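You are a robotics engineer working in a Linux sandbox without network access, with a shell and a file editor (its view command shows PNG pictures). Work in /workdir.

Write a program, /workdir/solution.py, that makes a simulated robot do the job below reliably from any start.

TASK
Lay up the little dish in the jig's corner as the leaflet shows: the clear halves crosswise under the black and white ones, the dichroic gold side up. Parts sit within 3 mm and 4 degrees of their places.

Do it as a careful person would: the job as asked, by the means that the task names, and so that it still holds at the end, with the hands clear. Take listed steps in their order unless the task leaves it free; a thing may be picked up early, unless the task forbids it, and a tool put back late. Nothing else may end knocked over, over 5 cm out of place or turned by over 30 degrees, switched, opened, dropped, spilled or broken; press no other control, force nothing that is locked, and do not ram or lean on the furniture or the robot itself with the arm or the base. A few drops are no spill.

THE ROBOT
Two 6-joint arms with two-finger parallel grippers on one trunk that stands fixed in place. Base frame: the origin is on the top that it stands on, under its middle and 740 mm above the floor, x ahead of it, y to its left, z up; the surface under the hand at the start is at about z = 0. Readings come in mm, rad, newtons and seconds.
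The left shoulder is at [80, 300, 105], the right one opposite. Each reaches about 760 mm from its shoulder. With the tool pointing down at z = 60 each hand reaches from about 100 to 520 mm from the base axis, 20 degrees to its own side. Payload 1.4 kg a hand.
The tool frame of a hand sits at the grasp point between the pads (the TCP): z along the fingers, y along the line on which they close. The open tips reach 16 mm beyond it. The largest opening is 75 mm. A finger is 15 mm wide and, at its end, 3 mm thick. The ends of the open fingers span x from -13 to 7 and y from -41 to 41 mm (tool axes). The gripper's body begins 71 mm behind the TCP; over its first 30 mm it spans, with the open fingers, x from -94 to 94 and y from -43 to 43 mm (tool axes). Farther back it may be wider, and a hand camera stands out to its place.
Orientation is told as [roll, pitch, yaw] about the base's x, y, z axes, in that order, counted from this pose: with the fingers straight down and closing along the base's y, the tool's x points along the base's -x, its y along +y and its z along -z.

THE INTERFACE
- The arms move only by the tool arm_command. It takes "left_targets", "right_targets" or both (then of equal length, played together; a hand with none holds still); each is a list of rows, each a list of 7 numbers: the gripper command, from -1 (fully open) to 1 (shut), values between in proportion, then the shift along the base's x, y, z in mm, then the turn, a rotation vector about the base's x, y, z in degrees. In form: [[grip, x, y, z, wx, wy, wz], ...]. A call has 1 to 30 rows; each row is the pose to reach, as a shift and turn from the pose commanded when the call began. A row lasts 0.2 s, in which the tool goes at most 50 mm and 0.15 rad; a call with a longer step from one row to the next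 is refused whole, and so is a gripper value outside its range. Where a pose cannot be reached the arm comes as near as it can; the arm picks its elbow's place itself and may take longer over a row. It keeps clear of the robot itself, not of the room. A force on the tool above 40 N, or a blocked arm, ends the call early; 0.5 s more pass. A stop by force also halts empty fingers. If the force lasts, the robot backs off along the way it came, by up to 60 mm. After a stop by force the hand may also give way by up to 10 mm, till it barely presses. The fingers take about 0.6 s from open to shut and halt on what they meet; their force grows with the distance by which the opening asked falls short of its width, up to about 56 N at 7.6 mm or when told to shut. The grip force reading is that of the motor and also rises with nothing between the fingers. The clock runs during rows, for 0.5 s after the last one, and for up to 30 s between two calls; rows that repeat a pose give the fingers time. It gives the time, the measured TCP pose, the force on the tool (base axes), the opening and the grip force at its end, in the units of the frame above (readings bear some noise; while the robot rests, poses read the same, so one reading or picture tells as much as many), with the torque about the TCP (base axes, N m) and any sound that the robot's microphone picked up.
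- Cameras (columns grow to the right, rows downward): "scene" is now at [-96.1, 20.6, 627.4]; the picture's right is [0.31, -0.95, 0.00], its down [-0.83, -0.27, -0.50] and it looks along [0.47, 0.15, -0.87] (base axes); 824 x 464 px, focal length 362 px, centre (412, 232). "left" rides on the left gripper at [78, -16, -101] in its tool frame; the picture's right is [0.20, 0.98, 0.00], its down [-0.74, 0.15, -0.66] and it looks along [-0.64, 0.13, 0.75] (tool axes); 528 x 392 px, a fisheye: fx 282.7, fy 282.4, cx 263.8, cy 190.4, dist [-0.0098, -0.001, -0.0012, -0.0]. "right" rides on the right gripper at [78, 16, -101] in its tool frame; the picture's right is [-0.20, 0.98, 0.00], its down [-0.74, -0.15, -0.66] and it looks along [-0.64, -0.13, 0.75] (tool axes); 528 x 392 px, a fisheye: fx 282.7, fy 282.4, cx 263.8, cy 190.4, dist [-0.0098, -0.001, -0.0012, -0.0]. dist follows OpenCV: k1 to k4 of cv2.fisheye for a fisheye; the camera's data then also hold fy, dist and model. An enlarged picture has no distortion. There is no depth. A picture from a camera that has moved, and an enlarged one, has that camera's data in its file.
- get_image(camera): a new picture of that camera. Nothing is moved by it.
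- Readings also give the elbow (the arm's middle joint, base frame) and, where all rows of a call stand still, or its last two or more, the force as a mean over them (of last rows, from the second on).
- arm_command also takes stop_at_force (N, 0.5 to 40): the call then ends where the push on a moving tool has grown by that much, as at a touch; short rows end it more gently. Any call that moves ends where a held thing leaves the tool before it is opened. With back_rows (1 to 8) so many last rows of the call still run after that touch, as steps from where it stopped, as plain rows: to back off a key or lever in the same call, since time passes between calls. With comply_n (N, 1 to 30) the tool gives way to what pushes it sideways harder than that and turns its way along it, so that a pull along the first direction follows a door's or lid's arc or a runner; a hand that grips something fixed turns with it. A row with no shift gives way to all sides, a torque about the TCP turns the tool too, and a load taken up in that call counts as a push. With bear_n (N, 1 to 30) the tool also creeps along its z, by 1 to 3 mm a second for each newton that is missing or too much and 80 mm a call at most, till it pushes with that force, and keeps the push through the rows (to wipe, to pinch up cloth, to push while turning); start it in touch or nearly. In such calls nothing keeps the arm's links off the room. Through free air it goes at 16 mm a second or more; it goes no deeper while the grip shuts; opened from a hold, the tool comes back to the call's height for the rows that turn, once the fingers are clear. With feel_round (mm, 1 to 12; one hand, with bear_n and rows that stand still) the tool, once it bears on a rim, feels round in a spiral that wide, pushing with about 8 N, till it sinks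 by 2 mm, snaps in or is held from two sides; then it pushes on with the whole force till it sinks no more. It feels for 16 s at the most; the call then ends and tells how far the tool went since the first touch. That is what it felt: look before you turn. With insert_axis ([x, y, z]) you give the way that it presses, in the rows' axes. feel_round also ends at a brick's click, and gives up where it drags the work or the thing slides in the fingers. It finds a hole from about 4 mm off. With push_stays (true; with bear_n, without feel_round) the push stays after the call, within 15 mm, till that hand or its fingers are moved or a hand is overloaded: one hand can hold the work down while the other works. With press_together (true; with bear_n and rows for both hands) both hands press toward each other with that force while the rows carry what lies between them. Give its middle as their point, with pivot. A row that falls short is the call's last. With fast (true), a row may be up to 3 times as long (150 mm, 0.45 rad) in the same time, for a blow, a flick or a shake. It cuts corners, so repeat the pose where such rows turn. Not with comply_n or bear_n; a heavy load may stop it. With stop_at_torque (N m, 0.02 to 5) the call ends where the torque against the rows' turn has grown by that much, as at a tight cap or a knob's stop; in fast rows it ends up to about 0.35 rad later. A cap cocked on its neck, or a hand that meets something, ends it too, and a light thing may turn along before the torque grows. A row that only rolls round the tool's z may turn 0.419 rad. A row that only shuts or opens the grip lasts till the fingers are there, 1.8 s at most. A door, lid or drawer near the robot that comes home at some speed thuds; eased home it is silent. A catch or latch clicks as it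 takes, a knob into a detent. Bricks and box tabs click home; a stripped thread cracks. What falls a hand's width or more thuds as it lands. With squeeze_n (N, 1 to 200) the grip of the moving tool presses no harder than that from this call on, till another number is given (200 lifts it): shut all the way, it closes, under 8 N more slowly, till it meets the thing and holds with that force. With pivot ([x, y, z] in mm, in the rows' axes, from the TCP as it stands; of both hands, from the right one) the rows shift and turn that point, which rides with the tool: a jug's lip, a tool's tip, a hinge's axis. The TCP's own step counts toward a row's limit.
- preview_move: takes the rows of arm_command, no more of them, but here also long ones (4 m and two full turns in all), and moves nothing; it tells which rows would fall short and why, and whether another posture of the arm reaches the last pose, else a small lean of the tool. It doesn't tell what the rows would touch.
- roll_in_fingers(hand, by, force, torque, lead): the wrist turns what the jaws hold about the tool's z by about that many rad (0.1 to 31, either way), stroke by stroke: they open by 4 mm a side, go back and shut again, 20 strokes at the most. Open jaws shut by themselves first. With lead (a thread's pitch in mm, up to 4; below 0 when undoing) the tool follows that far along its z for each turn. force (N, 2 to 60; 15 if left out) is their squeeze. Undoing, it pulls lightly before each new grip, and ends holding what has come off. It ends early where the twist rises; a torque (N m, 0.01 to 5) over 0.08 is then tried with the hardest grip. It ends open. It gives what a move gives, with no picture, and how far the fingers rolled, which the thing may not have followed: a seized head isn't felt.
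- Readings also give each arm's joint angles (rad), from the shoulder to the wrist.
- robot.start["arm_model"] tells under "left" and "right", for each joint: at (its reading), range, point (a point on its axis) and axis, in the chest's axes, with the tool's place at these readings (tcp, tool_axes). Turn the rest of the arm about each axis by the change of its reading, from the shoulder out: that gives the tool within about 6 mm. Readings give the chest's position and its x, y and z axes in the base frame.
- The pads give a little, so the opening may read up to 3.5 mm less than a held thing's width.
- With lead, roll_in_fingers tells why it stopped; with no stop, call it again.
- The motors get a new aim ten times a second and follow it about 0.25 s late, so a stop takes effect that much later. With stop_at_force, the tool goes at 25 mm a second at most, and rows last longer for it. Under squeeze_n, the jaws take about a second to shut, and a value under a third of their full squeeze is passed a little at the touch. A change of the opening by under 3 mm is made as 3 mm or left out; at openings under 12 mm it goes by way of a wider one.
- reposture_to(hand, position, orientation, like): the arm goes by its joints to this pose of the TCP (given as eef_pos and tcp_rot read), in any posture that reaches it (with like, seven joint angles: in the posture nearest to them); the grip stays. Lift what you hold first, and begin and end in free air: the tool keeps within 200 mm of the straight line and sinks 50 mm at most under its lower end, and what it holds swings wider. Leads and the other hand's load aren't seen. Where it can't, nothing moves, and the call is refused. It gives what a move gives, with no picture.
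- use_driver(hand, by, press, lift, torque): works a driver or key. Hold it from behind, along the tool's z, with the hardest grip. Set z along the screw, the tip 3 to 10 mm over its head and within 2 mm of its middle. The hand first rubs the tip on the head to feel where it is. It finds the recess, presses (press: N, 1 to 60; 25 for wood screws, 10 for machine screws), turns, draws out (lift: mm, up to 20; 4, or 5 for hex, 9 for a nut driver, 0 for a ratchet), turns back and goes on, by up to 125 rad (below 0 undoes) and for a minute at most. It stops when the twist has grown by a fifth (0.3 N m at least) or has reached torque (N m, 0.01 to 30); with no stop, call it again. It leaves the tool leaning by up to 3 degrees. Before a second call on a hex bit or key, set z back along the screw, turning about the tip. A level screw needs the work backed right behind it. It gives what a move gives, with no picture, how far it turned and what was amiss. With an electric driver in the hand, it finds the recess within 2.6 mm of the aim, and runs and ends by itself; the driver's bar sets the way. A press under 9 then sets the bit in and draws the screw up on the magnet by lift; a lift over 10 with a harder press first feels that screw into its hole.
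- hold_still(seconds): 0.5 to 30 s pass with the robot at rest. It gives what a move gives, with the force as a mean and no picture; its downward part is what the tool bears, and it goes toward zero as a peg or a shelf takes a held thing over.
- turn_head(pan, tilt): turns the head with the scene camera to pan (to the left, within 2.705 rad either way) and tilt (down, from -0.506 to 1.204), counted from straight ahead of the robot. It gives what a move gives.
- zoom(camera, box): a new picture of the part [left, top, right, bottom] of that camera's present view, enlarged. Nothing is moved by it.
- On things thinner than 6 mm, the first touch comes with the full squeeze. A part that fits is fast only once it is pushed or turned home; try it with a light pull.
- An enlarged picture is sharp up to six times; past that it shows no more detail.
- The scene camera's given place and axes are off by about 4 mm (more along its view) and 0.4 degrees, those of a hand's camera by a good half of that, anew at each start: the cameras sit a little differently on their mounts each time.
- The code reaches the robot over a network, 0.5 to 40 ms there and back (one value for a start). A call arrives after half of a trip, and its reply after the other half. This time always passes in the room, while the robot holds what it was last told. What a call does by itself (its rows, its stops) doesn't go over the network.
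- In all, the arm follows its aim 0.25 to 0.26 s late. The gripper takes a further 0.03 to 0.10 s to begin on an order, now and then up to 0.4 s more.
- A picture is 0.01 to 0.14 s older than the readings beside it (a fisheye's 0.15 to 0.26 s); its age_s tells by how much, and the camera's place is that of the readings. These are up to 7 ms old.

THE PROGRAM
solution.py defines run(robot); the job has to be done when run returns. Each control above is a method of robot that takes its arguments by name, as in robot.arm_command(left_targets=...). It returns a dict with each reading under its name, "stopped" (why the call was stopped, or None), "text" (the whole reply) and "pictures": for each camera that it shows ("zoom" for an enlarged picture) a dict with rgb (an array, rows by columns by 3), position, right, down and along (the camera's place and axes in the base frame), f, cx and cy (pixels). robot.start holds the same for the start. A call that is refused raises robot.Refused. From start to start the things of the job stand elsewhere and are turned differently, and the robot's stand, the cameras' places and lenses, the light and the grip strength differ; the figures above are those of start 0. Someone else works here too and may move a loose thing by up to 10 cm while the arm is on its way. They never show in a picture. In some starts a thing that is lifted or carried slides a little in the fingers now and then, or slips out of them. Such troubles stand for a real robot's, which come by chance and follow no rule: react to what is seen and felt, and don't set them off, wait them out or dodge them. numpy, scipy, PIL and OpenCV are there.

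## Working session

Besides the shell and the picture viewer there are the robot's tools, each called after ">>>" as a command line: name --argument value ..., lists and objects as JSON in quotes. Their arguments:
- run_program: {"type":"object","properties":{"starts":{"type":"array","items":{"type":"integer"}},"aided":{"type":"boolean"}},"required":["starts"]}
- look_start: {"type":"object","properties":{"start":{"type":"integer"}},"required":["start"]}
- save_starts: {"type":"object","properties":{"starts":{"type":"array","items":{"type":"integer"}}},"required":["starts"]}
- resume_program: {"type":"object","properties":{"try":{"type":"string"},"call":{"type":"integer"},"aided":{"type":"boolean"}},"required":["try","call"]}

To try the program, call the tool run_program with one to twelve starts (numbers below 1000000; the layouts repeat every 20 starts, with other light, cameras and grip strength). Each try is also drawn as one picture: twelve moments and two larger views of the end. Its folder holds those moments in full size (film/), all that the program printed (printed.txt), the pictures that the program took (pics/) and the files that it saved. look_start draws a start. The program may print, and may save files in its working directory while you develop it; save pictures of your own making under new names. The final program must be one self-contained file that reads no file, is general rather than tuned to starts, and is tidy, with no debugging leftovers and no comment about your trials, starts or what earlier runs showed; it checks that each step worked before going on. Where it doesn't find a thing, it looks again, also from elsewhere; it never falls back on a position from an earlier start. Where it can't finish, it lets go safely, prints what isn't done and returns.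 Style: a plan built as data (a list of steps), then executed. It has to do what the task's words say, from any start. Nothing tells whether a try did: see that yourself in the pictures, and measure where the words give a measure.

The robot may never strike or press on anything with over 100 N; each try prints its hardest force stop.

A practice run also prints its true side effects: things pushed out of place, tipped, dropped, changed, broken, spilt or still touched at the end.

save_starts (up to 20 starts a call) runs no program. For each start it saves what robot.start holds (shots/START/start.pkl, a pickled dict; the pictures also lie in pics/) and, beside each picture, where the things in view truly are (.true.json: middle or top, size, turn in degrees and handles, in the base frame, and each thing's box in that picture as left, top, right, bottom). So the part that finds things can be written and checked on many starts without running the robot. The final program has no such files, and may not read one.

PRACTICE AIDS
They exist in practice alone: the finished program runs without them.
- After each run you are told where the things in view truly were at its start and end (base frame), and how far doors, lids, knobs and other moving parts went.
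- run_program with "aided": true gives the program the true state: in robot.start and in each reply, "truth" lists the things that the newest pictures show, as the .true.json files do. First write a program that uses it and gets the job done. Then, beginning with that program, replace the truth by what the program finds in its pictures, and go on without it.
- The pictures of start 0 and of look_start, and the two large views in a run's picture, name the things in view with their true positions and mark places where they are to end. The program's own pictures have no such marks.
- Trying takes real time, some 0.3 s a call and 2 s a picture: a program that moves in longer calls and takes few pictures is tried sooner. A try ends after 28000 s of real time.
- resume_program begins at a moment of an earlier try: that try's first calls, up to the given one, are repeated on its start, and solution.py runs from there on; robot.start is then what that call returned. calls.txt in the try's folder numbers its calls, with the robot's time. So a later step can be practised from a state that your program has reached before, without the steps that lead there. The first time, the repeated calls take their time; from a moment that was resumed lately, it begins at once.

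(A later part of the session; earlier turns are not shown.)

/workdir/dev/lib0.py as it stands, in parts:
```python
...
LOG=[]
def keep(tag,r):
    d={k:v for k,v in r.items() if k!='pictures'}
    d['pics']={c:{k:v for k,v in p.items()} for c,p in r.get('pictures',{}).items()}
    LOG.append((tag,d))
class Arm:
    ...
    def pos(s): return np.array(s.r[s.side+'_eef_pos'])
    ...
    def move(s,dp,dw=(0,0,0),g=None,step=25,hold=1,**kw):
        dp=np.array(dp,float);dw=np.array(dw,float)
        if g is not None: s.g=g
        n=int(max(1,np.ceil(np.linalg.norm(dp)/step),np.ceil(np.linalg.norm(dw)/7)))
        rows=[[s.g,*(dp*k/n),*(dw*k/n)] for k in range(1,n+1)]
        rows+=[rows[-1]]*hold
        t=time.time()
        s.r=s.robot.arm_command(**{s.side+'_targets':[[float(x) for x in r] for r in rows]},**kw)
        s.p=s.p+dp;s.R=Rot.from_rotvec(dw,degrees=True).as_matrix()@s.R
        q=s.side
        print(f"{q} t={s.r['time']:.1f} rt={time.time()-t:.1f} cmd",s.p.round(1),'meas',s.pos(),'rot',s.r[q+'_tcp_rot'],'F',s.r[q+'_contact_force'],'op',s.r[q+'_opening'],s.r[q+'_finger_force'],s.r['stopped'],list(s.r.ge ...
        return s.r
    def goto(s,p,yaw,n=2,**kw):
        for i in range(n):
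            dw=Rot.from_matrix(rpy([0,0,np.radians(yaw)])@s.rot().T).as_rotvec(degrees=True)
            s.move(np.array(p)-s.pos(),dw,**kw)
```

```bash
cd /workdir; d=$(ls -d runs/* | tail -1); echo $d; cat $d/printed.txt | cut -c1-220; ls $d/pics | wc -l
```

```text
runs/004_start15
left t=1.9 rt=1.4 cmd [300. 200. 130.] meas [301.6 198.5 129.4] rot [-0.002, 0.002, -0.004] F [1.7, -0.4, 0.6] op 75.0 0.0 None []
time: 1.9
left_eef_pos: [301.6, 198.5, 129.4]
left_tcp_rot: [-0.002, 0.002, -0.004]
left_contact_force: [1.7, -0.4, 0.6]
left_ft_torque: [-0.02, -0.01, -0.04]
left_opening: 75.0
left_finger_force: 0.0
left_joint angles: [0.34, 0.117, 0.0, 1.684, 1.34, 1.569, 0.337]
left_elbow: [108.0, 282.8, 367.1]
right_eef_pos: [397.6, -296.3, 118.2]
right_tcp_rot: [0.005, 0.035, 0.002]
right_contact_force: [-0.4, -0.5, -0.3]
right_ft_torque: [0.01, 0.0, -0.03]
right_opening: 75.0
right_finger_force: 0.1
right_joint angles: [0.007, 0.464, 0.0, 1.285, 1.428, 1.564, 0.005]
right_elbow: [197.8, -299.1, 341.0]
left joints allow a turn about the tool's z of: [2.443, -1.745]
chest position: [0.1, -0.1, 105.0]
chest axes: [[1.0, 0.0, 0.0], [0.0, 1.0, 0.0], [0.0, 0.0, 1.0]]
head pan, tilt: [0.108, 1.075]
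left t=4.2 rt=1.3 cmd [338.4  21.5 110.6] meas [336.7  22.4 111.4] rot [-0.012, 0.0, -0.002] F [-7.8, 6.1, -3.0] op 75.0 0.0 None []
left t=5.2 rt=0.8 cmd [341.7  19.1 109.2] meas [340.8  20.7 109.8] rot [0.007, -0.007, 0.003] F [-1.6, 1.9, -0.9] op 75.0 0.0 None []
img 1.732140064239502
zoom 0.9871628284454346
left t=6.3 rt=0.6 cmd [340.9  18.4  59.4] meas [340.1  20.4  57.2] rot [0.012, 0.005, 0.005] F [5.1, -4.3, 1.3] op 75.0 0.0 None []
left t=7.2 rt=0.8 cmd [340.8  18.   62.2] meas [339.9  19.8  59.1] rot [0.007, 0.002, -0.001] F [1.1, -1.7, 0.4] op 75.0 0.2 None []
img 1.213442325592041
zoom 0.8163104057312012
left t=8.1 rt=0.6 cmd [341.8  18.   62.2] meas [341.4  19.8  60.2] rot [0.004, 0.0, 0.002] F [3.8, -3.7, -0.3] op 75.0 0.0 None []
left t=8.8 rt=0.5 cmd [342.8  18.   62.2] meas [341.3  19.4  60.5] rot [0.004, 0.0, 0.0] F [-1.1, 0.9, -0.7] op 75.0 0.0 None []
left t=9.5 rt=0.5 cmd [343.8  18.   62.2] meas [343.5  18.7  62.9] rot [-0.002, -0.005, 0.0] F [-10.2, 6.7, -2.6] op 75.0 0.1 None []
left t=10.2 rt=0.4 cmd [344.8  18.   62.2] meas [343.9  18.2  63.3] rot [-0.002, -0.007, 0.0] F [-1.5, 1.8, -1.9] op 75.0 0.1 None []
left t=10.9 rt=1.0 cmd [345.8  18.   62.2] meas [345.   18.1  63.4] rot [-0.004, -0.007, 0.0] F [-2.0, 1.7, 0.1] op 75.0 0.0 None []
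left t=11.6 rt=0.4 cmd [346.8  18.   62.2] meas [346.6  18.   63.1] rot [-0.002, -0.007, 0.0] F [-8.4, 6.6, -2.4] op 75.0 0.1 None []
left t=12.3 rt=0.4 cmd [347.8  18.   62.2] meas [347.5  18.7  63. ] rot [-0.002, -0.007, 0.002] F [-9.0, 6.3, -2.8] op 75.0 0.1 None []
left t=13.0 rt=0.4 cmd [348.8  18.   62.2] meas [349.   18.7  62.5] rot [-0.002, -0.005, 0.0] F [-7.5, 5.9, -3.4] op 75.0 0.0 None []
left t=13.7 rt=0.9 cmd [347.8  18.   62.2] meas [348.5  18.1  62.9] rot [-0.002, -0.007, 0.0] F [-2.3, 1.3, -1.0] op 75.0 0.0 None []
left t=14.4 rt=0.7 cmd [346.8  18.   62.2] meas [348.3  18.5  62.5] rot [-0.002, -0.007, 0.0] F [7.3, -5.8, 0.7] op 75.0 0.1 None []
left t=15.1 rt=0.5 cmd [345.8  18.   62.2] meas [346.9  18.7  61.3] rot [0.002, -0.002, -0.002] F [2.0, -0.7, 0.7] op 75.0 0.0 None []
left t=15.8 rt=0.4 cmd [344.8  18.   62.2] meas [345.5  19.5  60.1] rot [0.005, 0.002, -0.002] F [2.9, -1.6, 0.3] op 75.0 0.0 None []
left t=16.5 rt=1.2 cmd [343.8  18.   62.2] meas [344.9  20.   59.7] rot [0.007, 0.003, -0.002] F [1.8, -1.9, 0.1] op 75.0 0.1 None []
left t=17.2 rt=0.4 cmd [342.8  18.   62.2] meas [343.5  20.2  60.5] rot [0.007, 0.003, -0.002] F [3.2, -1.4, 1.1] op 75.0 0.1 None []
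left t=17.9 rt=0.6 cmd [341.8  18.   62.2] meas [342.2  20.9  60.1] rot [0.007, 0.003, -0.002] F [3.9, -2.4, 1.4] op 75.0 0.1 None []
left t=18.6 rt=0.6 cmd [340.8  18.   62.2] meas [341.2  20.5  60. ] rot [0.007, 0.003, -0.002] F [3.2, -2.1, 0.7] op 75.0 0.1 None []
left t=19.4 rt=0.4 cmd [339.8  18.   62.2] meas [340.2  20.3  60.1] rot [0.005, 0.002, -0.002] F [4.2, -3.1, 1.1] op 75.0 0.0 None []
left t=20.1 rt=0.4 cmd [338.8  18.   62.2] meas [340.2  20.5  59.9] rot [0.007, 0.003, -0.002] F [2.4, -1.8, 0.5] op 75.0 0.0 None []
left t=20.8 rt=0.6 cmd [337.8  18.   62.2] meas [339.1  20.   59.8] rot [0.007, 0.003, -0.003] F [2.9, -1.1, 0.2] op 75.0 0.1 None []
left t=21.5 rt=0.9 cmd [336.8  18.   62.2] meas [337.7  20.   59.7] rot [0.007, 0.003, -0.003] F [4.2, -3.3, 0.7] op 75.0 0.1 None []
left t=22.2 rt=1.2 cmd [336.8  19.   62.2] meas [337.2  21.1  59.5] rot [0.007, 0.003, -0.002] F [3.9, -3.0, 1.0] op 75.0 0.0 None []
left t=22.9 rt=0.7 cmd [336.8  20.   62.2] meas [336.6  21.1  59.6] rot [0.005, 0.004, -0.003] F [0.6, -0.5, 1.1] op 75.0 0.0 None []
left t=23.6 rt=0.7 cmd [336.8  21.   62.2] meas [337.1  21.7  60.1] rot [0.007, 0.003, -0.002] F [2.4, -2.0, 0.7] op 75.0 0.0 None []
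left t=24.3 rt=0.5 cmd [336.8  22.   62.2] meas [336.8  22.7  59.8] rot [0.007, 0.003, 0.0] F [2.0, -1.3, 0.5] op 75.0 0.0 None []
left t=25.0 rt=0.4 cmd [336.8  23.   62.2] meas [336.4  23.2  59.7] rot [0.007, 0.003, 0.0] F [2.1, -2.1, -0.3] op 75.0 0.2 None []
left t=25.7 rt=0.4 cmd [336.8  24.   62.2] meas [336.4  24.3  60.3] rot [0.005, 0.002, 0.0] F [3.0, -3.6, 0.2] op 75.0 0.0 None []
left t=26.4 rt=0.5 cmd [336.8  25.   62.2] meas [336.5  25.3  60.6] rot [0.005, 0.002, 0.0] F [2.9, -3.0, 1.1] op 75.0 0.1 None []
left t=27.1 rt=0.5 cmd [336.8  26.   62.2] meas [336.3  25.3  60.5] rot [0.005, 0.003, 0.0] F [1.9, -2.4, 0.4] op 75.0 0.2 None []
left t=27.8 rt=1.4 cmd [336.8  25.   62.2] meas [336.3  25.3  60.5] rot [0.005, 0.003, 0.0] F [3.2, -1.9, 0.6] op 75.0 0.1 None []
left t=28.5 rt=0.8 cmd [336.8  24.   62.2] meas [336.   24.9  60.2] rot [0.007, 0.004, 0.0] F [-3.2, 2.0, -0.7] op 75.0 0.0 None []
left t=29.2 rt=0.5 cmd [336.8  23.   62.2] meas [336.   24.2  60.3] rot [0.005, 0.002, -0.002] F [-0.9, 0.8, -0.4] op 75.0 0.2 None []
left t=29.9 rt=0.5 cmd [336.8  22.   62.2] meas [337.6  23.4  61. ] rot [0.001, -0.002, 0.0] F [-1.4, 0.3, 1.9] op 75.0 0.0 None []
left t=30.6 rt=0.4 cmd [336.8  21.   62.2] meas [337.2  22.8  61.6] rot [0.0, -0.003, -0.002] F [-6.0, 5.0, -0.8] op 75.0 0.1 None []
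left t=31.3 rt=0.5 cmd [336.8  20.   62.2] meas [337.9  21.4  63.1] rot [-0.002, -0.007, -0.003] F [-3.7, 4.0, -1.3] op 75.0 0.1 None []
left t=32.0 rt=0.5 cmd [336.8  19.   62.2] meas [338.6  20.9  63.2] rot [-0.003, -0.007, -0.002] F [-3.4, 0.9, -0.2] op 75.0 0.0 None []
left t=32.8 rt=0.7 cmd [336.8  18.   62.2] meas [338.5  19.7  62.8] rot [-0.002, -0.007, -0.003] F [-4.2, 4.2, -1.6] op 75.0 0.1 None []
left t=33.5 rt=1.2 cmd [336.8  17.   62.2] meas [338.6  18.4  63. ] rot [-0.003, -0.007, -0.003] F [-3.7, 4.2, -2.2] op 75.0 0.0 None []
left t=34.2 rt=0.6 cmd [336.8  16.   62.2] meas [338.2  17.   63.2] rot [-0.003, -0.009, -0.003] F [-2.3, 2.1, -0.6] op 75.0 0.0 None []
left t=34.9 rt=0.6 cmd [336.8  15.   62.2] meas [338.3  17.   63.2] rot [-0.003, -0.009, -0.003] F [-2.1, 2.9, -0.5] op 75.0 0.1 None []
left t=35.6 rt=0.5 cmd [336.8  14.   62.2] meas [338.2  15.2  63. ] rot [-0.003, -0.007, -0.003] F [-3.7, 3.9, -1.7] op 75.0 0.0 None []
left t=36.3 rt=0.8 cmd [336.8  14.   63.2] meas [338.4  15.1  64.6] rot [-0.005, -0.009, -0.003] F [2.4, -2.3, 0.7] op 75.0 0.0 None []
left t=37.0 rt=0.7 cmd [336.8  14.   64.2] meas [338.6  15.7  65. ] rot [-0.004, -0.007, -0.003] F [-3.3, 2.5, -1.1] op 75.0 0.0 None []
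left t=37.7 rt=0.6 cmd [336.8  14.   65.2] meas [337.8  15.8  65.7] rot [-0.002, -0.005, -0.004] F [-6.0, 6.8, -3.6] op 75.0 0.0 None []
left t=38.4 rt=0.6 cmd [336.8  14.   66.2] meas [337.8  15.4  65.8] rot [-0.002, -0.005, -0.004] F [-2.0, 1.4, -0.6] op 75.0 0.0 None []
left t=39.1 rt=1.0 cmd [336.8  14.   67.2] meas [337.9  15.3  67.3] rot [-0.002, -0.007, -0.003] F [-2.3, 1.9, -0.2] op 75.0 0.0 None []
left t=39.8 rt=0.6 cmd [336.8  14.   68.2] meas [338.   15.1  68.9] rot [-0.003, -0.007, -0.003] F [-1.6, 1.8, -1.3] op 75.0 0.1 None []
left t=40.5 rt=0.8 cmd [336.8  14.   69.2] meas [337.9  15.2  69.8] rot [-0.003, -0.007, -0.003] F [-2.3, 2.7, -1.2] op 75.0 0.1 None []
left t=41.2 rt=0.5 cmd [336.8  14.   70.2] meas [337.6  15.   70.7] rot [-0.002, -0.005, -0.004] F [-5.4, 5.0, -3.1] op 75.0 0.0 None []
left t=41.9 rt=0.5 cmd [336.8  14.   71.2] meas [337.8  14.7  71.2] rot [-0.004, -0.007, -0.003] F [-2.7, 2.1, -0.6] op 75.0 0.1 None []
left t=42.6 rt=0.5 cmd [336.8  14.   72.2] meas [337.9  14.9  73.3] rot [-0.004, -0.007, -0.003] F [-4.9, 3.8, -1.9] op 75.0 0.0 None []
left t=43.3 rt=0.5 cmd [336.8  14.   73.2] meas [337.2  14.8  73.3] rot [-0.002, -0.005, -0.004] F [-2.3, 2.6, -1.9] op 75.0 0.0 None []
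left t=44.0 rt=0.5 cmd [336.8  14.   74.2] meas [337.4  15.1  74.6] rot [-0.002, -0.005, -0.004] F [-0.7, 1.7, -1.4] op 75.0 0.2 None []
left t=44.7 rt=1.1 cmd [336.8  14.   73.2] meas [337.4  14.8  74.5] rot [-0.002, -0.005, -0.004] F [-1.3, 1.0, -0.9] op 75.0 0.1 None []
left t=45.4 rt=0.5 cmd [336.8  14.   72.2] meas [337.5  14.6  74.4] rot [-0.003, -0.007, -0.003] F [-0.6, 0.6, 1.0] op 75.0 0.1 None []
left t=46.1 rt=0.5 cmd [336.8  14.   71.2] meas [337.4  15.2  73.1] rot [-0.001, -0.006, -0.003] F [0.6, -0.7, 1.0] op 75.0 0.0 None []
left t=46.9 rt=0.4 cmd [336.8  14.   70.2] meas [336.9  15.6  70.8] rot [0.0, -0.004, -0.003] F [1.3, -0.9, 0.5] op 75.0 0.1 None []
left t=47.6 rt=0.5 cmd [336.8  14.   69.2] meas [336.8  15.6  70.8] rot [0.0, -0.002, -0.003] F [1.4, -0.2, -0.4] op 75.0 0.0 None []
left t=48.3 rt=0.4 cmd [336.8  14.   68.2] meas [336.7  15.9  69.3] rot [0.001, -0.002, -0.002] F [0.1, -0.1, 1.4] op 75.0 0.1 None []
left t=49.0 rt=0.5 cmd [336.8  14.   67.2] meas [336.8  15.1  68.7] rot [0.0, -0.003, -0.003] F [-3.3, 4.1, -0.1] op 75.0 0.1 None []
left t=49.7 rt=0.4 cmd [336.8  14.   66.2] meas [337.4  15.   68.6] rot [-0.002, -0.005, -0.004] F [0.8, -0.5, 1.7] op 75.0 0.0 None []
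left t=50.4 rt=1.0 cmd [336.8  14.   65.2] meas [337.2  14.7  67.9] rot [-0.002, -0.005, -0.004] F [0.2, 0.1, 0.8] op 75.0 0.1 None []
left t=51.1 rt=0.5 cmd [336.8  14.   64.2] meas [336.5  15.6  64.9] rot [0.002, -0.002, -0.004] F [1.2, -0.2, 0.4] op 75.0 0.1 None []
left t=51.8 rt=0.5 cmd [336.8  14.   63.2] meas [336.5  15.3  64.6] rot [0.002, -0.002, -0.004] F [-0.6, 0.5, -0.5] op 75.0 0.1 None []
left t=52.5 rt=0.5 cmd [336.8  14.   62.2] meas [337.1  14.5  64.2] rot [-0.002, -0.006, -0.004] F [-0.1, 0.1, 1.5] op 75.0 0.1 None []
left t=55.8 rt=1.8 cmd [339.7  19.5  58. ] meas [339.9  20.6  55.7] rot [-0.007, 0.009, -1.564] F [2.3, -2.9, 0.1] op 75.0 0.1 None []
left t=56.7 rt=1.1 cmd [339.8  18.9  62.3] meas [339.2  19.6  59.9] rot [0.0, 0.002, -1.569] F [2.3, -2.1, 0.7] op 75.0 0.1 None []
img 1.702690839767456
zoom 0.8714828491210938
left t=58.6 rt=1.1 cmd [339.8  18.9  62.3] meas [339.   19.4  60.5] rot [0.002, -0.002, -1.574] F [1.7, -0.8, 0.3] op 0.0 45.0 None []
img 1.080697774887085
zoom 0.9104022979736328
time: 62.2
left_eef_pos: [339.0, 19.4, 60.5]
left_tcp_rot: [0.002, -0.002, -1.574]
left_contact_force: [0.4, -1.7, -0.1]
left_mean force: [1.08, -1.3, 0.21]
left_ft_torque: [-0.02, -0.04, 0.03]
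left_opening: 0.0
left_finger_force: 44.6
left_joint angles: [0.862, 0.632, 0.0, 1.25, 1.26, 1.573, -0.714]
left_elbow: [174.0, 166.8, 317.8]
right_eef_pos: [397.6, -296.3, 118.2]
right_tcp_rot: [0.007, 0.035, 0.002]
right_contact_force: [-0.1, -0.2, 0.0]
right_mean force: [-0.02, -0.14, -0.08]
right_ft_torque: [-0.01, -0.01, -0.04]
right_opening: 75.0
right_finger_force: 0.0
right_joint angles: [0.007, 0.464, 0.0, 1.285, 1.428, 1.564, 0.005]
right_elbow: [197.8, -299.1, 341.0]
chest position: [0.1, -0.1, 105.0]
chest axes: [[1.0, 0.0, 0.0], [0.0, 1.0, 0.0], [0.0, 0.0, 1.0]]
head pan, tilt: [0.108, 1.075]
30
```

```bash
cd /workdir; python3 -c "
import pickle,cv2,numpy as np
L=dict(pickle.load(open('runs/004_start15/log.pkl','rb')))
def g(t):
    p=list(L[t]['pics'].values())[0];print(t,p['rgb'].shape,p['f'],p['cx'],p['cy']);im=p['rgb'][...,::-1]
    return im
def row(t):
    ims=[g(t+'_img'),g(t+'_zoom'),g(t+'_scene')]
    return np.hstack([cv2.resize(i,(int(i.shape[1]*392/i.shape[0]),392)) for i in ims])
cv2.imwrite('dev/a.png',np.vstack([row(t) for t in 'abcd']))
print(L['a_zoom']['text'])
print(L['a_zoom']['truth'][:2])
"
```

```text
a_img (392, 528, 3) 282.7 263.8 190.4
a_zoom (528, 528, 3) 389.1 263.3 358.7
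a_scene (464, 824, 3) 1074.3 325.4 408.3
b_img (392, 528, 3) 282.7 263.8 190.4
b_zoom (528, 528, 3) 389.1 263.3 358.7
b_scene (464, 824, 3) 1074.3 325.4 408.3
c_img (392, 528, 3) 282.7 263.8 190.4
c_zoom (528, 528, 3) 389.1 263.3 358.7
c_scene (464, 824, 3) 1074.3 325.4 408.3
d_img (392, 528, 3) 282.7 263.8 190.4
d_zoom (528, 528, 3) 389.1 263.3 358.7
d_scene (464, 824, 3) 1074.3 325.4 408.3
1.38 times; it has an f, cx and cy of its own
[{'name': 'clear glass half', 'centre': [299.0, 339.0, 21.0], 'size': [50.0, 100.0, 3.0], 'yaw': -117.0, 'tilt': 0, 'foot_top_z': [19.0, 22.0]}, {'name': 'clear glass half', 'centre': [258.0, 259.0, 21.0], 'size': [50.0, 100.0, 3.0], 'yaw': -117.0, 'tilt': 0, 'foot_top_z': [19.0, 22.0]}]
```

View /workdir/dev/a.png

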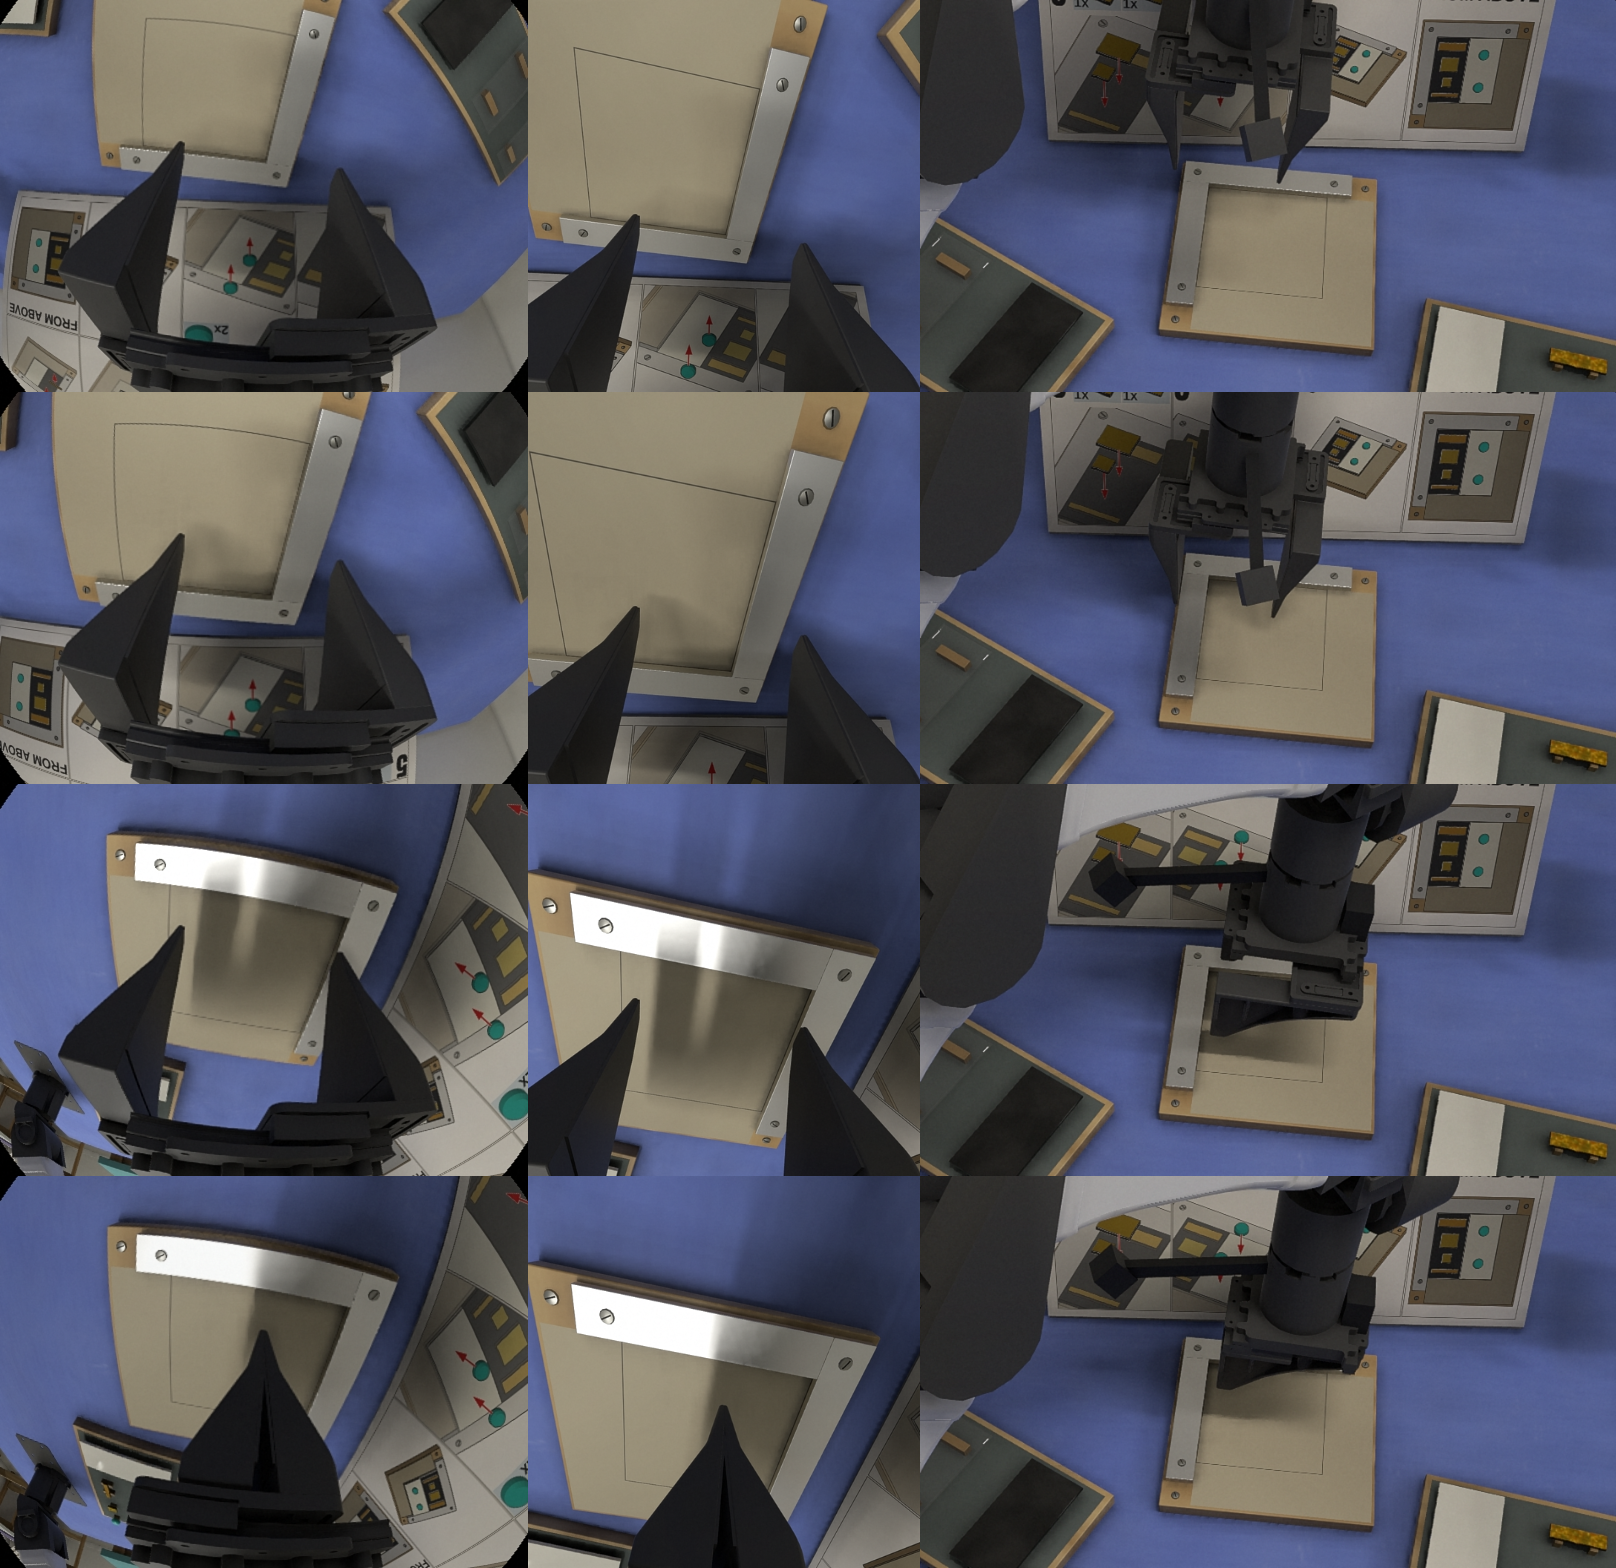

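```bash
cd /workdir; sed -i 's/^        print(f"{q} t=/        if VERB: print(f"{q} t=/; s/^LOG=\[\]/LOG=[];VERB=0/' dev/lib0.py; cat dev/lib0.py > solution.py; cat >> solution.py <<'E'
def run(robot):
    L=Arm(robot,'left');Rr=Arm(robot,'right')
    keep('start',robot.start)
    def shot(A,tag):
        r=robot.get_image(camera=A.side);r=dict(r);r.update({k:v for k,v in A.r.items() if k not in('pictures','truth')});keep(tag,r)
    def sz(tag,p,w):
        c=robot.start['pictures']['scene'];d=np.array(p)-c['position']
        x=c['cx']+c['f']*(d@c['right'])/(d@c['along']);y=c['cy']+c['f']*(d@c['down'])/(d@c['along'])
        r=robot.zoom(camera='scene',box=[int(max(0,x-w)),int(max(0,y-w*.56)),int(min(823,x+w)),int(min(463,y+w*.56))]);keep(tag,r)
    L.goto([300,200,130],0,n=1)
    k=0
    for p,yaw in [([340,0,110],0),([330,0,60],0),([330,0,60],-45),([330,0,50],-90),([330,-20,90],-90),([330,0,60],-140),([330,0,60],0),([330,0,60],60),([330,20,90],60)]:
        L.goto(p,yaw,n=1);shot(L,f'jig{k}');k+=1
    L.goto([300,200,110],0,n=1);k=0
    for p,yaw in [([258,259,110],-27),([258,259,55],-27),([299,339,55],-27),([218,179,55],-27),([258,259,80],-100),([258,259,80],60)]:
        L.goto(p,yaw,n=1);shot(L,f'sheet{k}');k+=1
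    L.goto([250,200,200],0,n=1)
    L.goto([180,100,330],0,n=1);sz('f0',L.pos(),68)
    L.goto([180,100,330],-90,n=1);sz('f1',L.pos(),68)
    L.move([0,0,0],g=1,hold=3);sz('f2',L.pos(),68)
    L.move([0,0,0],[0,40,0],g=0,hold=3);sz('f3',L.pos(),68)
    L.move([0,0,0],[0,-40,0]);L.move([0,0,0],[0,0,90]);L.move([0,0,0],[0,40,0]);sz('f4',L.pos(),68)
    L.goto([180,100,330],0,n=1)
    L.goto([250,300,200],0,n=1)
    k=0
    for p,yaw in [([230,-256,110],0),([234,-157,55],-9),([230,-256,55],-9),([250,-243,55],81),([191,-234,55],81),([239,-312,55],81),([230,-360,55],0),([250,-243,55],-99),([180,-303,55],-99)]:
        Rr.goto(p,yaw,n=1);shot(Rr,f'off{k}');k+=1
    Rr.goto([250,-400,200],0,n=1)
    sz('s_jig',[335,0,10],85);sz('s_sheet',[258,259,10],90);sz('s_off',[218,-256,10],100)
    pickle.dump(LOG,open('log.pkl','wb'))
E
```

```text
(no output)
```

>>> run_program --starts '[15]'

```text
start 15: the program ran to its end; ended at 76 s after 69 calls; force stops 0; side effects: none; picture: runs/005_start15/film.png
truly, at the start (base frame, mm): clear glass half middle [299.0, 339.0, 21.0], turned -117.0 degrees; clear glass half middle [258.0, 259.0, 21.0], turned -117.0 degrees; black glass half middle [218.0, 179.0, 21.0], turned -117.0 degrees; white glass half middle [234.0, -157.0, 21.0], turned -99.0 degrees; broad dichroic bar middle [250.0, -243.0, 21.0], turned -99.0 degrees; slim dichroic bar middle [191.0, -234.0, 21.0], turned -99.0 degrees; dichroic oblong middle [239.0, -312.0, 21.0], turned -99.0 degrees; little dichroic square middle [180.0, -303.0, 21.0], turned -99.0 degrees; turquoise frit pebble middle [231.0, -368.0, 23.0], turned -99.0 degrees; ribbed sheet rest middle [258.0, 259.0, 10.0], turned -117.0 degrees; ribbed offcut rest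 middle [218.0, -256.0, 10.0], turned -99.0 degrees; sealed aqua frit jar middle [630.0, -420.0, 48.0], turned -102.0 degrees; lay-up leaflet middle [545.0, -4.0, 133.0], turned -85.0 degrees; sealed ivory frit jar middle [660.0, -520.0, 48.0], turned -82.0 degrees
truly, at the end (base frame, mm): clear glass half middle [299.0, 339.0, 21.0], turned -117.0 degrees; clear glass half middle [258.0, 259.0, 21.0], turned -117.0 degrees; black glass half middle [218.0, 179.0, 21.0], turned -117.0 degrees; white glass half middle [234.0, -157.0, 21.0], turned -99.0 degrees; broad dichroic bar middle [250.0, -243.0, 21.0], turned -99.0 degrees; slim dichroic bar middle [191.0, -234.0, 21.0], turned -99.0 degrees; dichroic oblong middle [239.0, -312.0, 21.0], turned -99.0 degrees; little dichroic square middle [180.0, -303.0, 21.0], turned -99.0 degrees; turquoise frit pebble middle [231.0, -368.0, 23.0], turned -99.0 degrees; turquoise frit pebble middle [171.0, -358.0, 23.0], turned -99.0 degrees; ribbed sheet rest middle [258.0, 259.0, 10.0], turned -117.0 degrees; ribbed offcut rest middle [218.0, -256.0, 10.0], turned -99.0 degrees; sealed aqua frit jar middle [630.0, -420.0, 48.0], turned -102.0 degrees; lay-up leaflet middle [545.0, -4.0, 133.0], turned -85.0 degrees
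```

```bash
cd /workdir; d=$(ls -d runs/* | tail -1); echo $d; python3 -c "
import pickle,cv2,numpy as np
L=dict(pickle.load(open('$d/log.pkl','rb')))
g=lambda t:list(L[t]['pics'].values())[0]['rgb'][...,::-1]
ims=[cv2.convertScaleAbs(g(f'f{i}'),alpha=2) for i in (0,1,2,3,4)];ims.append(ims[0]*0)
cv2.imwrite('dev/a.png',np.vstack([np.hstack(ims[i:i+2]) for i in (0,2,4)]))
ims=[g(f'sheet{i}') for i in (0,1,4)]+[g(f'off{i}') for i in (1,3,4,5,6,8)]
cv2.imwrite('dev/b.png',np.vstack([np.hstack(ims[i:i+3]) for i in (0,3,6)]))
"
```

```text
runs/005_start15
```

View /workdir/dev/a.png

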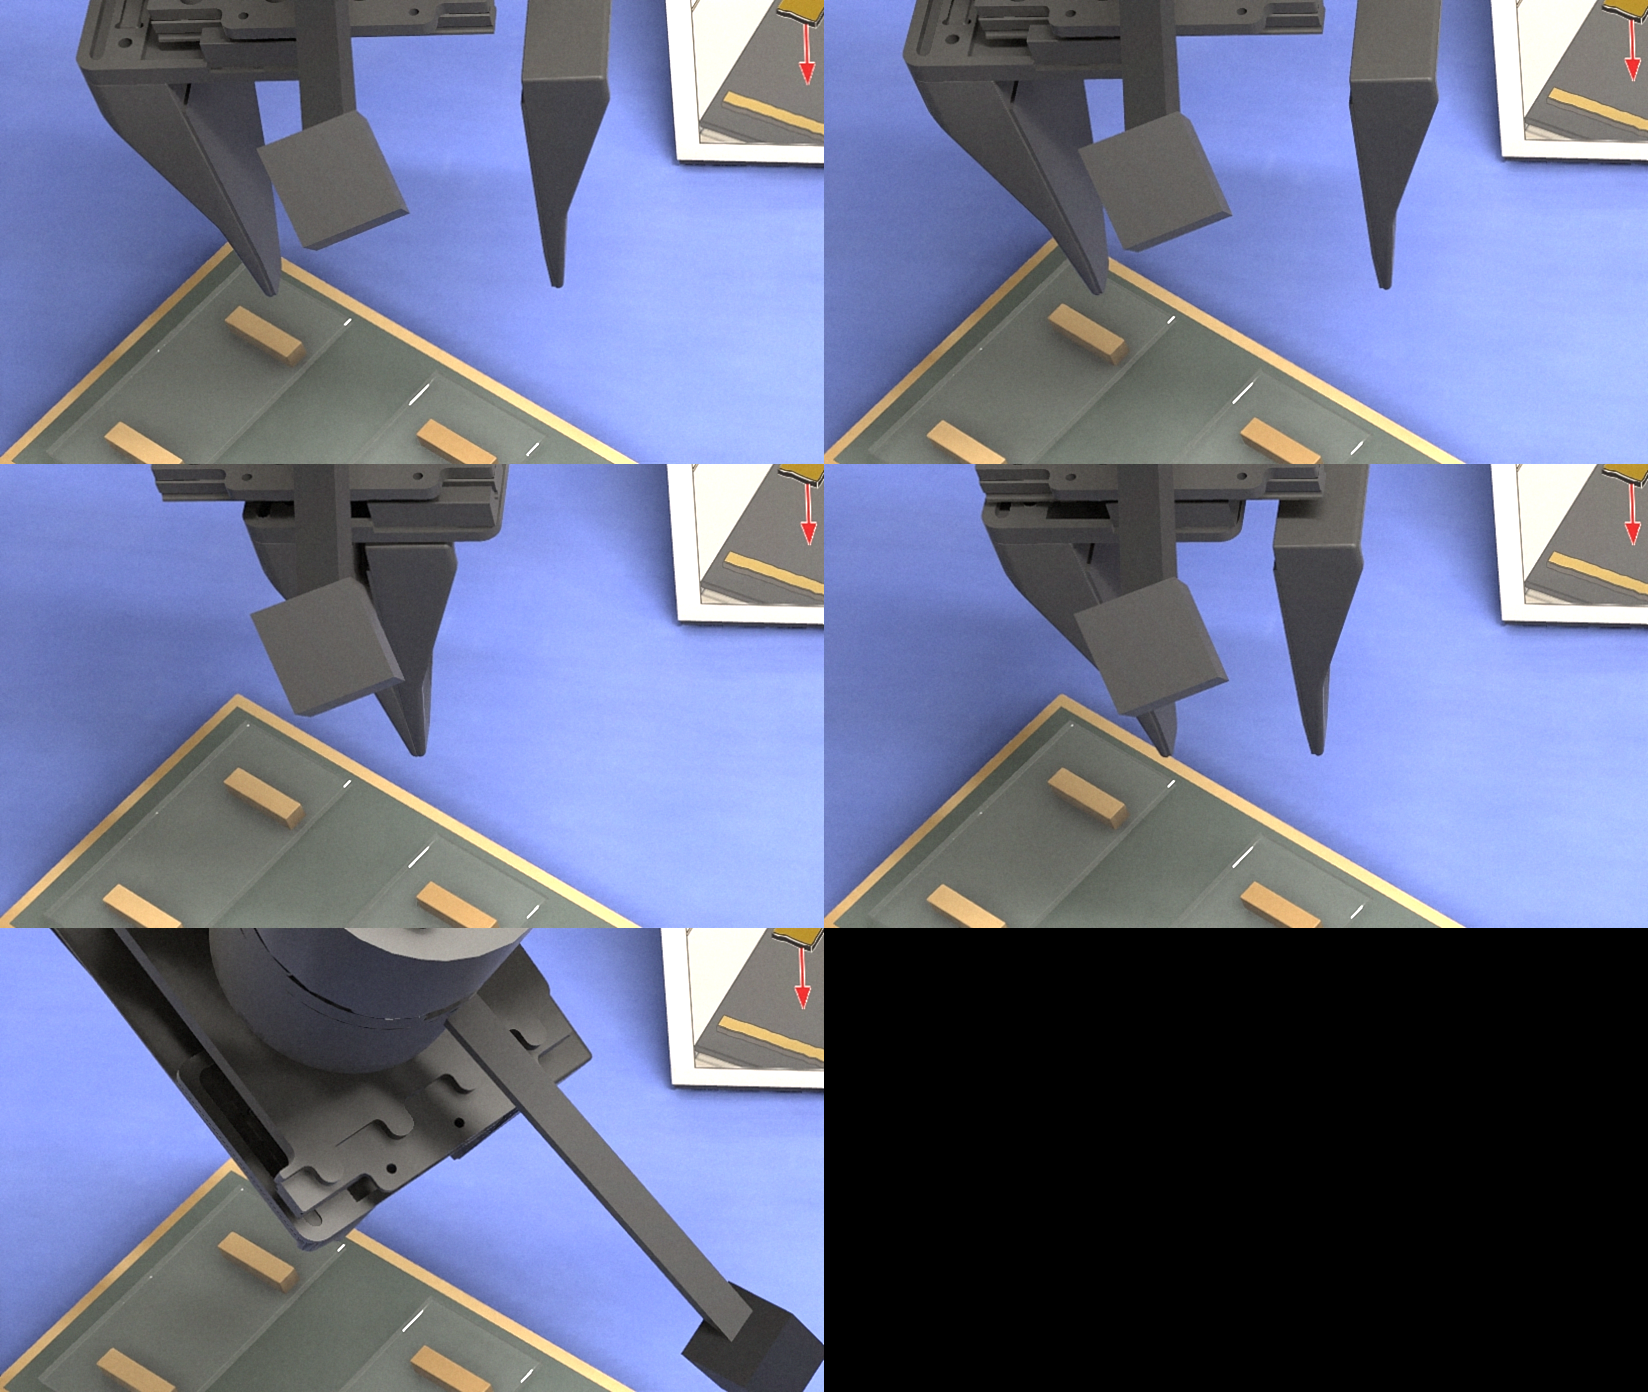

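View /workdir/dev/b.png

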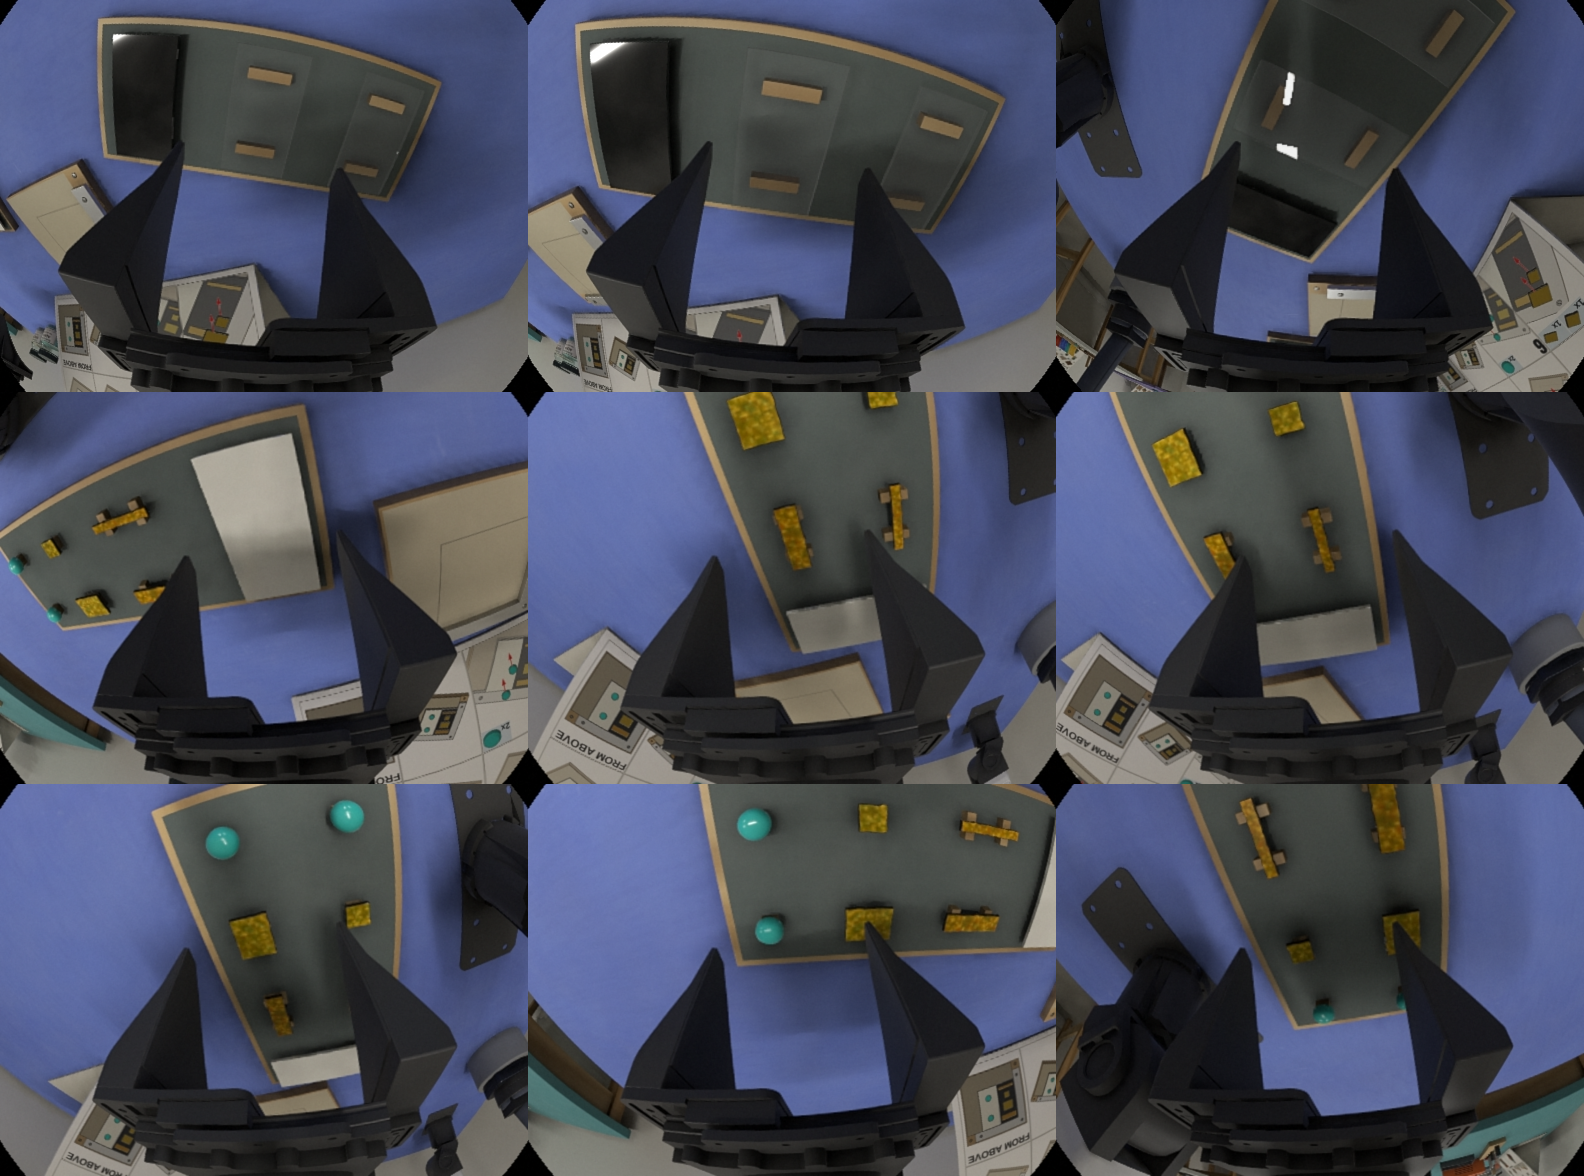

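```bash
cd /workdir; cat > dev/geo.py <<'E'
import numpy as np, cv2
from scipy.spatial.transform import Rotation as Rot
from scipy.ndimage import map_coordinates
def pose(R=np.eye(3),p=(0,0,0)):
    T=np.eye(4);T[:3,:3]=R;T[:3,3]=p;return T
def flat(x,y,yaw,z=0): return pose(Rot.from_euler('z',yaw,degrees=True).as_matrix(),(x,y,z))
def inv(T): return pose(T[:3,:3].T,-T[:3,:3].T@T[:3,3])
def carry(T,p): return np.asarray(p,float)@T[:3,:3].T+T[:3,3]
def twist(v): return pose(Rot.from_rotvec(v[3:]).as_matrix(),v[:3])
class View:
    def __init__(s,pic):
        s.rgb=pic['rgb'].astype(np.float32);s.f=pic['f'];s.fy=pic.get('fy',s.f);s.c=np.array([pic['cx'],pic['cy']])
        s.dist=pic.get('dist') if pic.get('model')=='fisheye' else None
        u,_,vt=np.linalg.svd(np.column_stack([pic['right'],pic['down'],pic['along']]))
        s.pose=pose(u@vt,pic['position'])
    def pixels(s,P):
        if s.dist is None: xy=P[...,:2]/np.maximum(P[...,2:],1e-3)
        else:
            r=np.hypot(P[...,0],P[...,1])+1e-9;t=np.arctan2(r,P[...,2]);k=s.dist
            xy=P[...,:2]*(t*(1+k[0]*t**2+k[1]*t**4+k[2]*t**6+k[3]*t**8)/r)[...,None]
        return xy*[s.f,s.fy]+s.c
    def rays(s,px):
        xy=(np.asarray(px,float)-s.c)/[s.f,s.fy]
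        if s.dist is None: d=np.concatenate([xy,np.ones_like(xy[...,:1])],-1);return d/np.linalg.norm(d,axis=-1,keepdims=True)
        r=np.linalg.norm(xy,axis=-1)+1e-9;t=r.copy();k=s.dist
        for _ in range(4): t=r/(1+k[0]*t**2+k[1]*t**4+k[2]*t**6+k[3]*t**8)
        return np.concatenate([xy*(np.sin(t)/r)[...,None],np.cos(t)[...,None]],-1)
    def rect(s,T,x0,x1,y0,y1,z,S):
        X,Y=np.meshgrid(np.arange(x0,x1,1/S),np.arange(y1,y0,-1/S))
        px=s.pixels(carry(T,np.stack([X,Y,X*0+z],-1))).astype(np.float32)
        return cv2.remap(s.rgb,px[...,0],px[...,1],cv2.INTER_CUBIC)
E
cat > dev/t1.py <<'E'
import sys;sys.path.insert(0,'dev')
from geo import *
import pickle
L=dict(pickle.load(open('runs/005_start15/log.pkl','rb')))
V=lambda t:View(list(L[t]['pics'].values())[0])
g=lambda t:list(L[t]['pics'].values())[0]['rgb'][...,::-1]
a=cv2.resize(g('s_jig')[20:450,170:640],None,fx=2,fy=2,interpolation=cv2.INTER_CUBIC)
b=cv2.resize(g('jig3')[0:330,60:460],None,fx=2.2,fy=860/330,interpolation=cv2.INTER_CUBIC)
cv2.imwrite('dev/a.png',np.hstack([a,b]))
E
python3 dev/t1.py; sed -n 36,52p runs/005_start15/calls.txt
```

```text
36 42.9 s arm_command
37 42.9 s zoom
38 44.6 s arm_command
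39 44.6 s zoom
40 45.3 s arm_command
41 45.3 s zoom
42 47.2 s arm_command
43 49.1 s arm_command
44 49.8 s arm_command
45 49.8 s zoom
46 50.6 s arm_command
47 52.7 s arm_command
48 54.8 s arm_command
49 54.8 s get_image
50 56.5 s arm_command
51 56.5 s get_image
52 58.2 s arm_command
```

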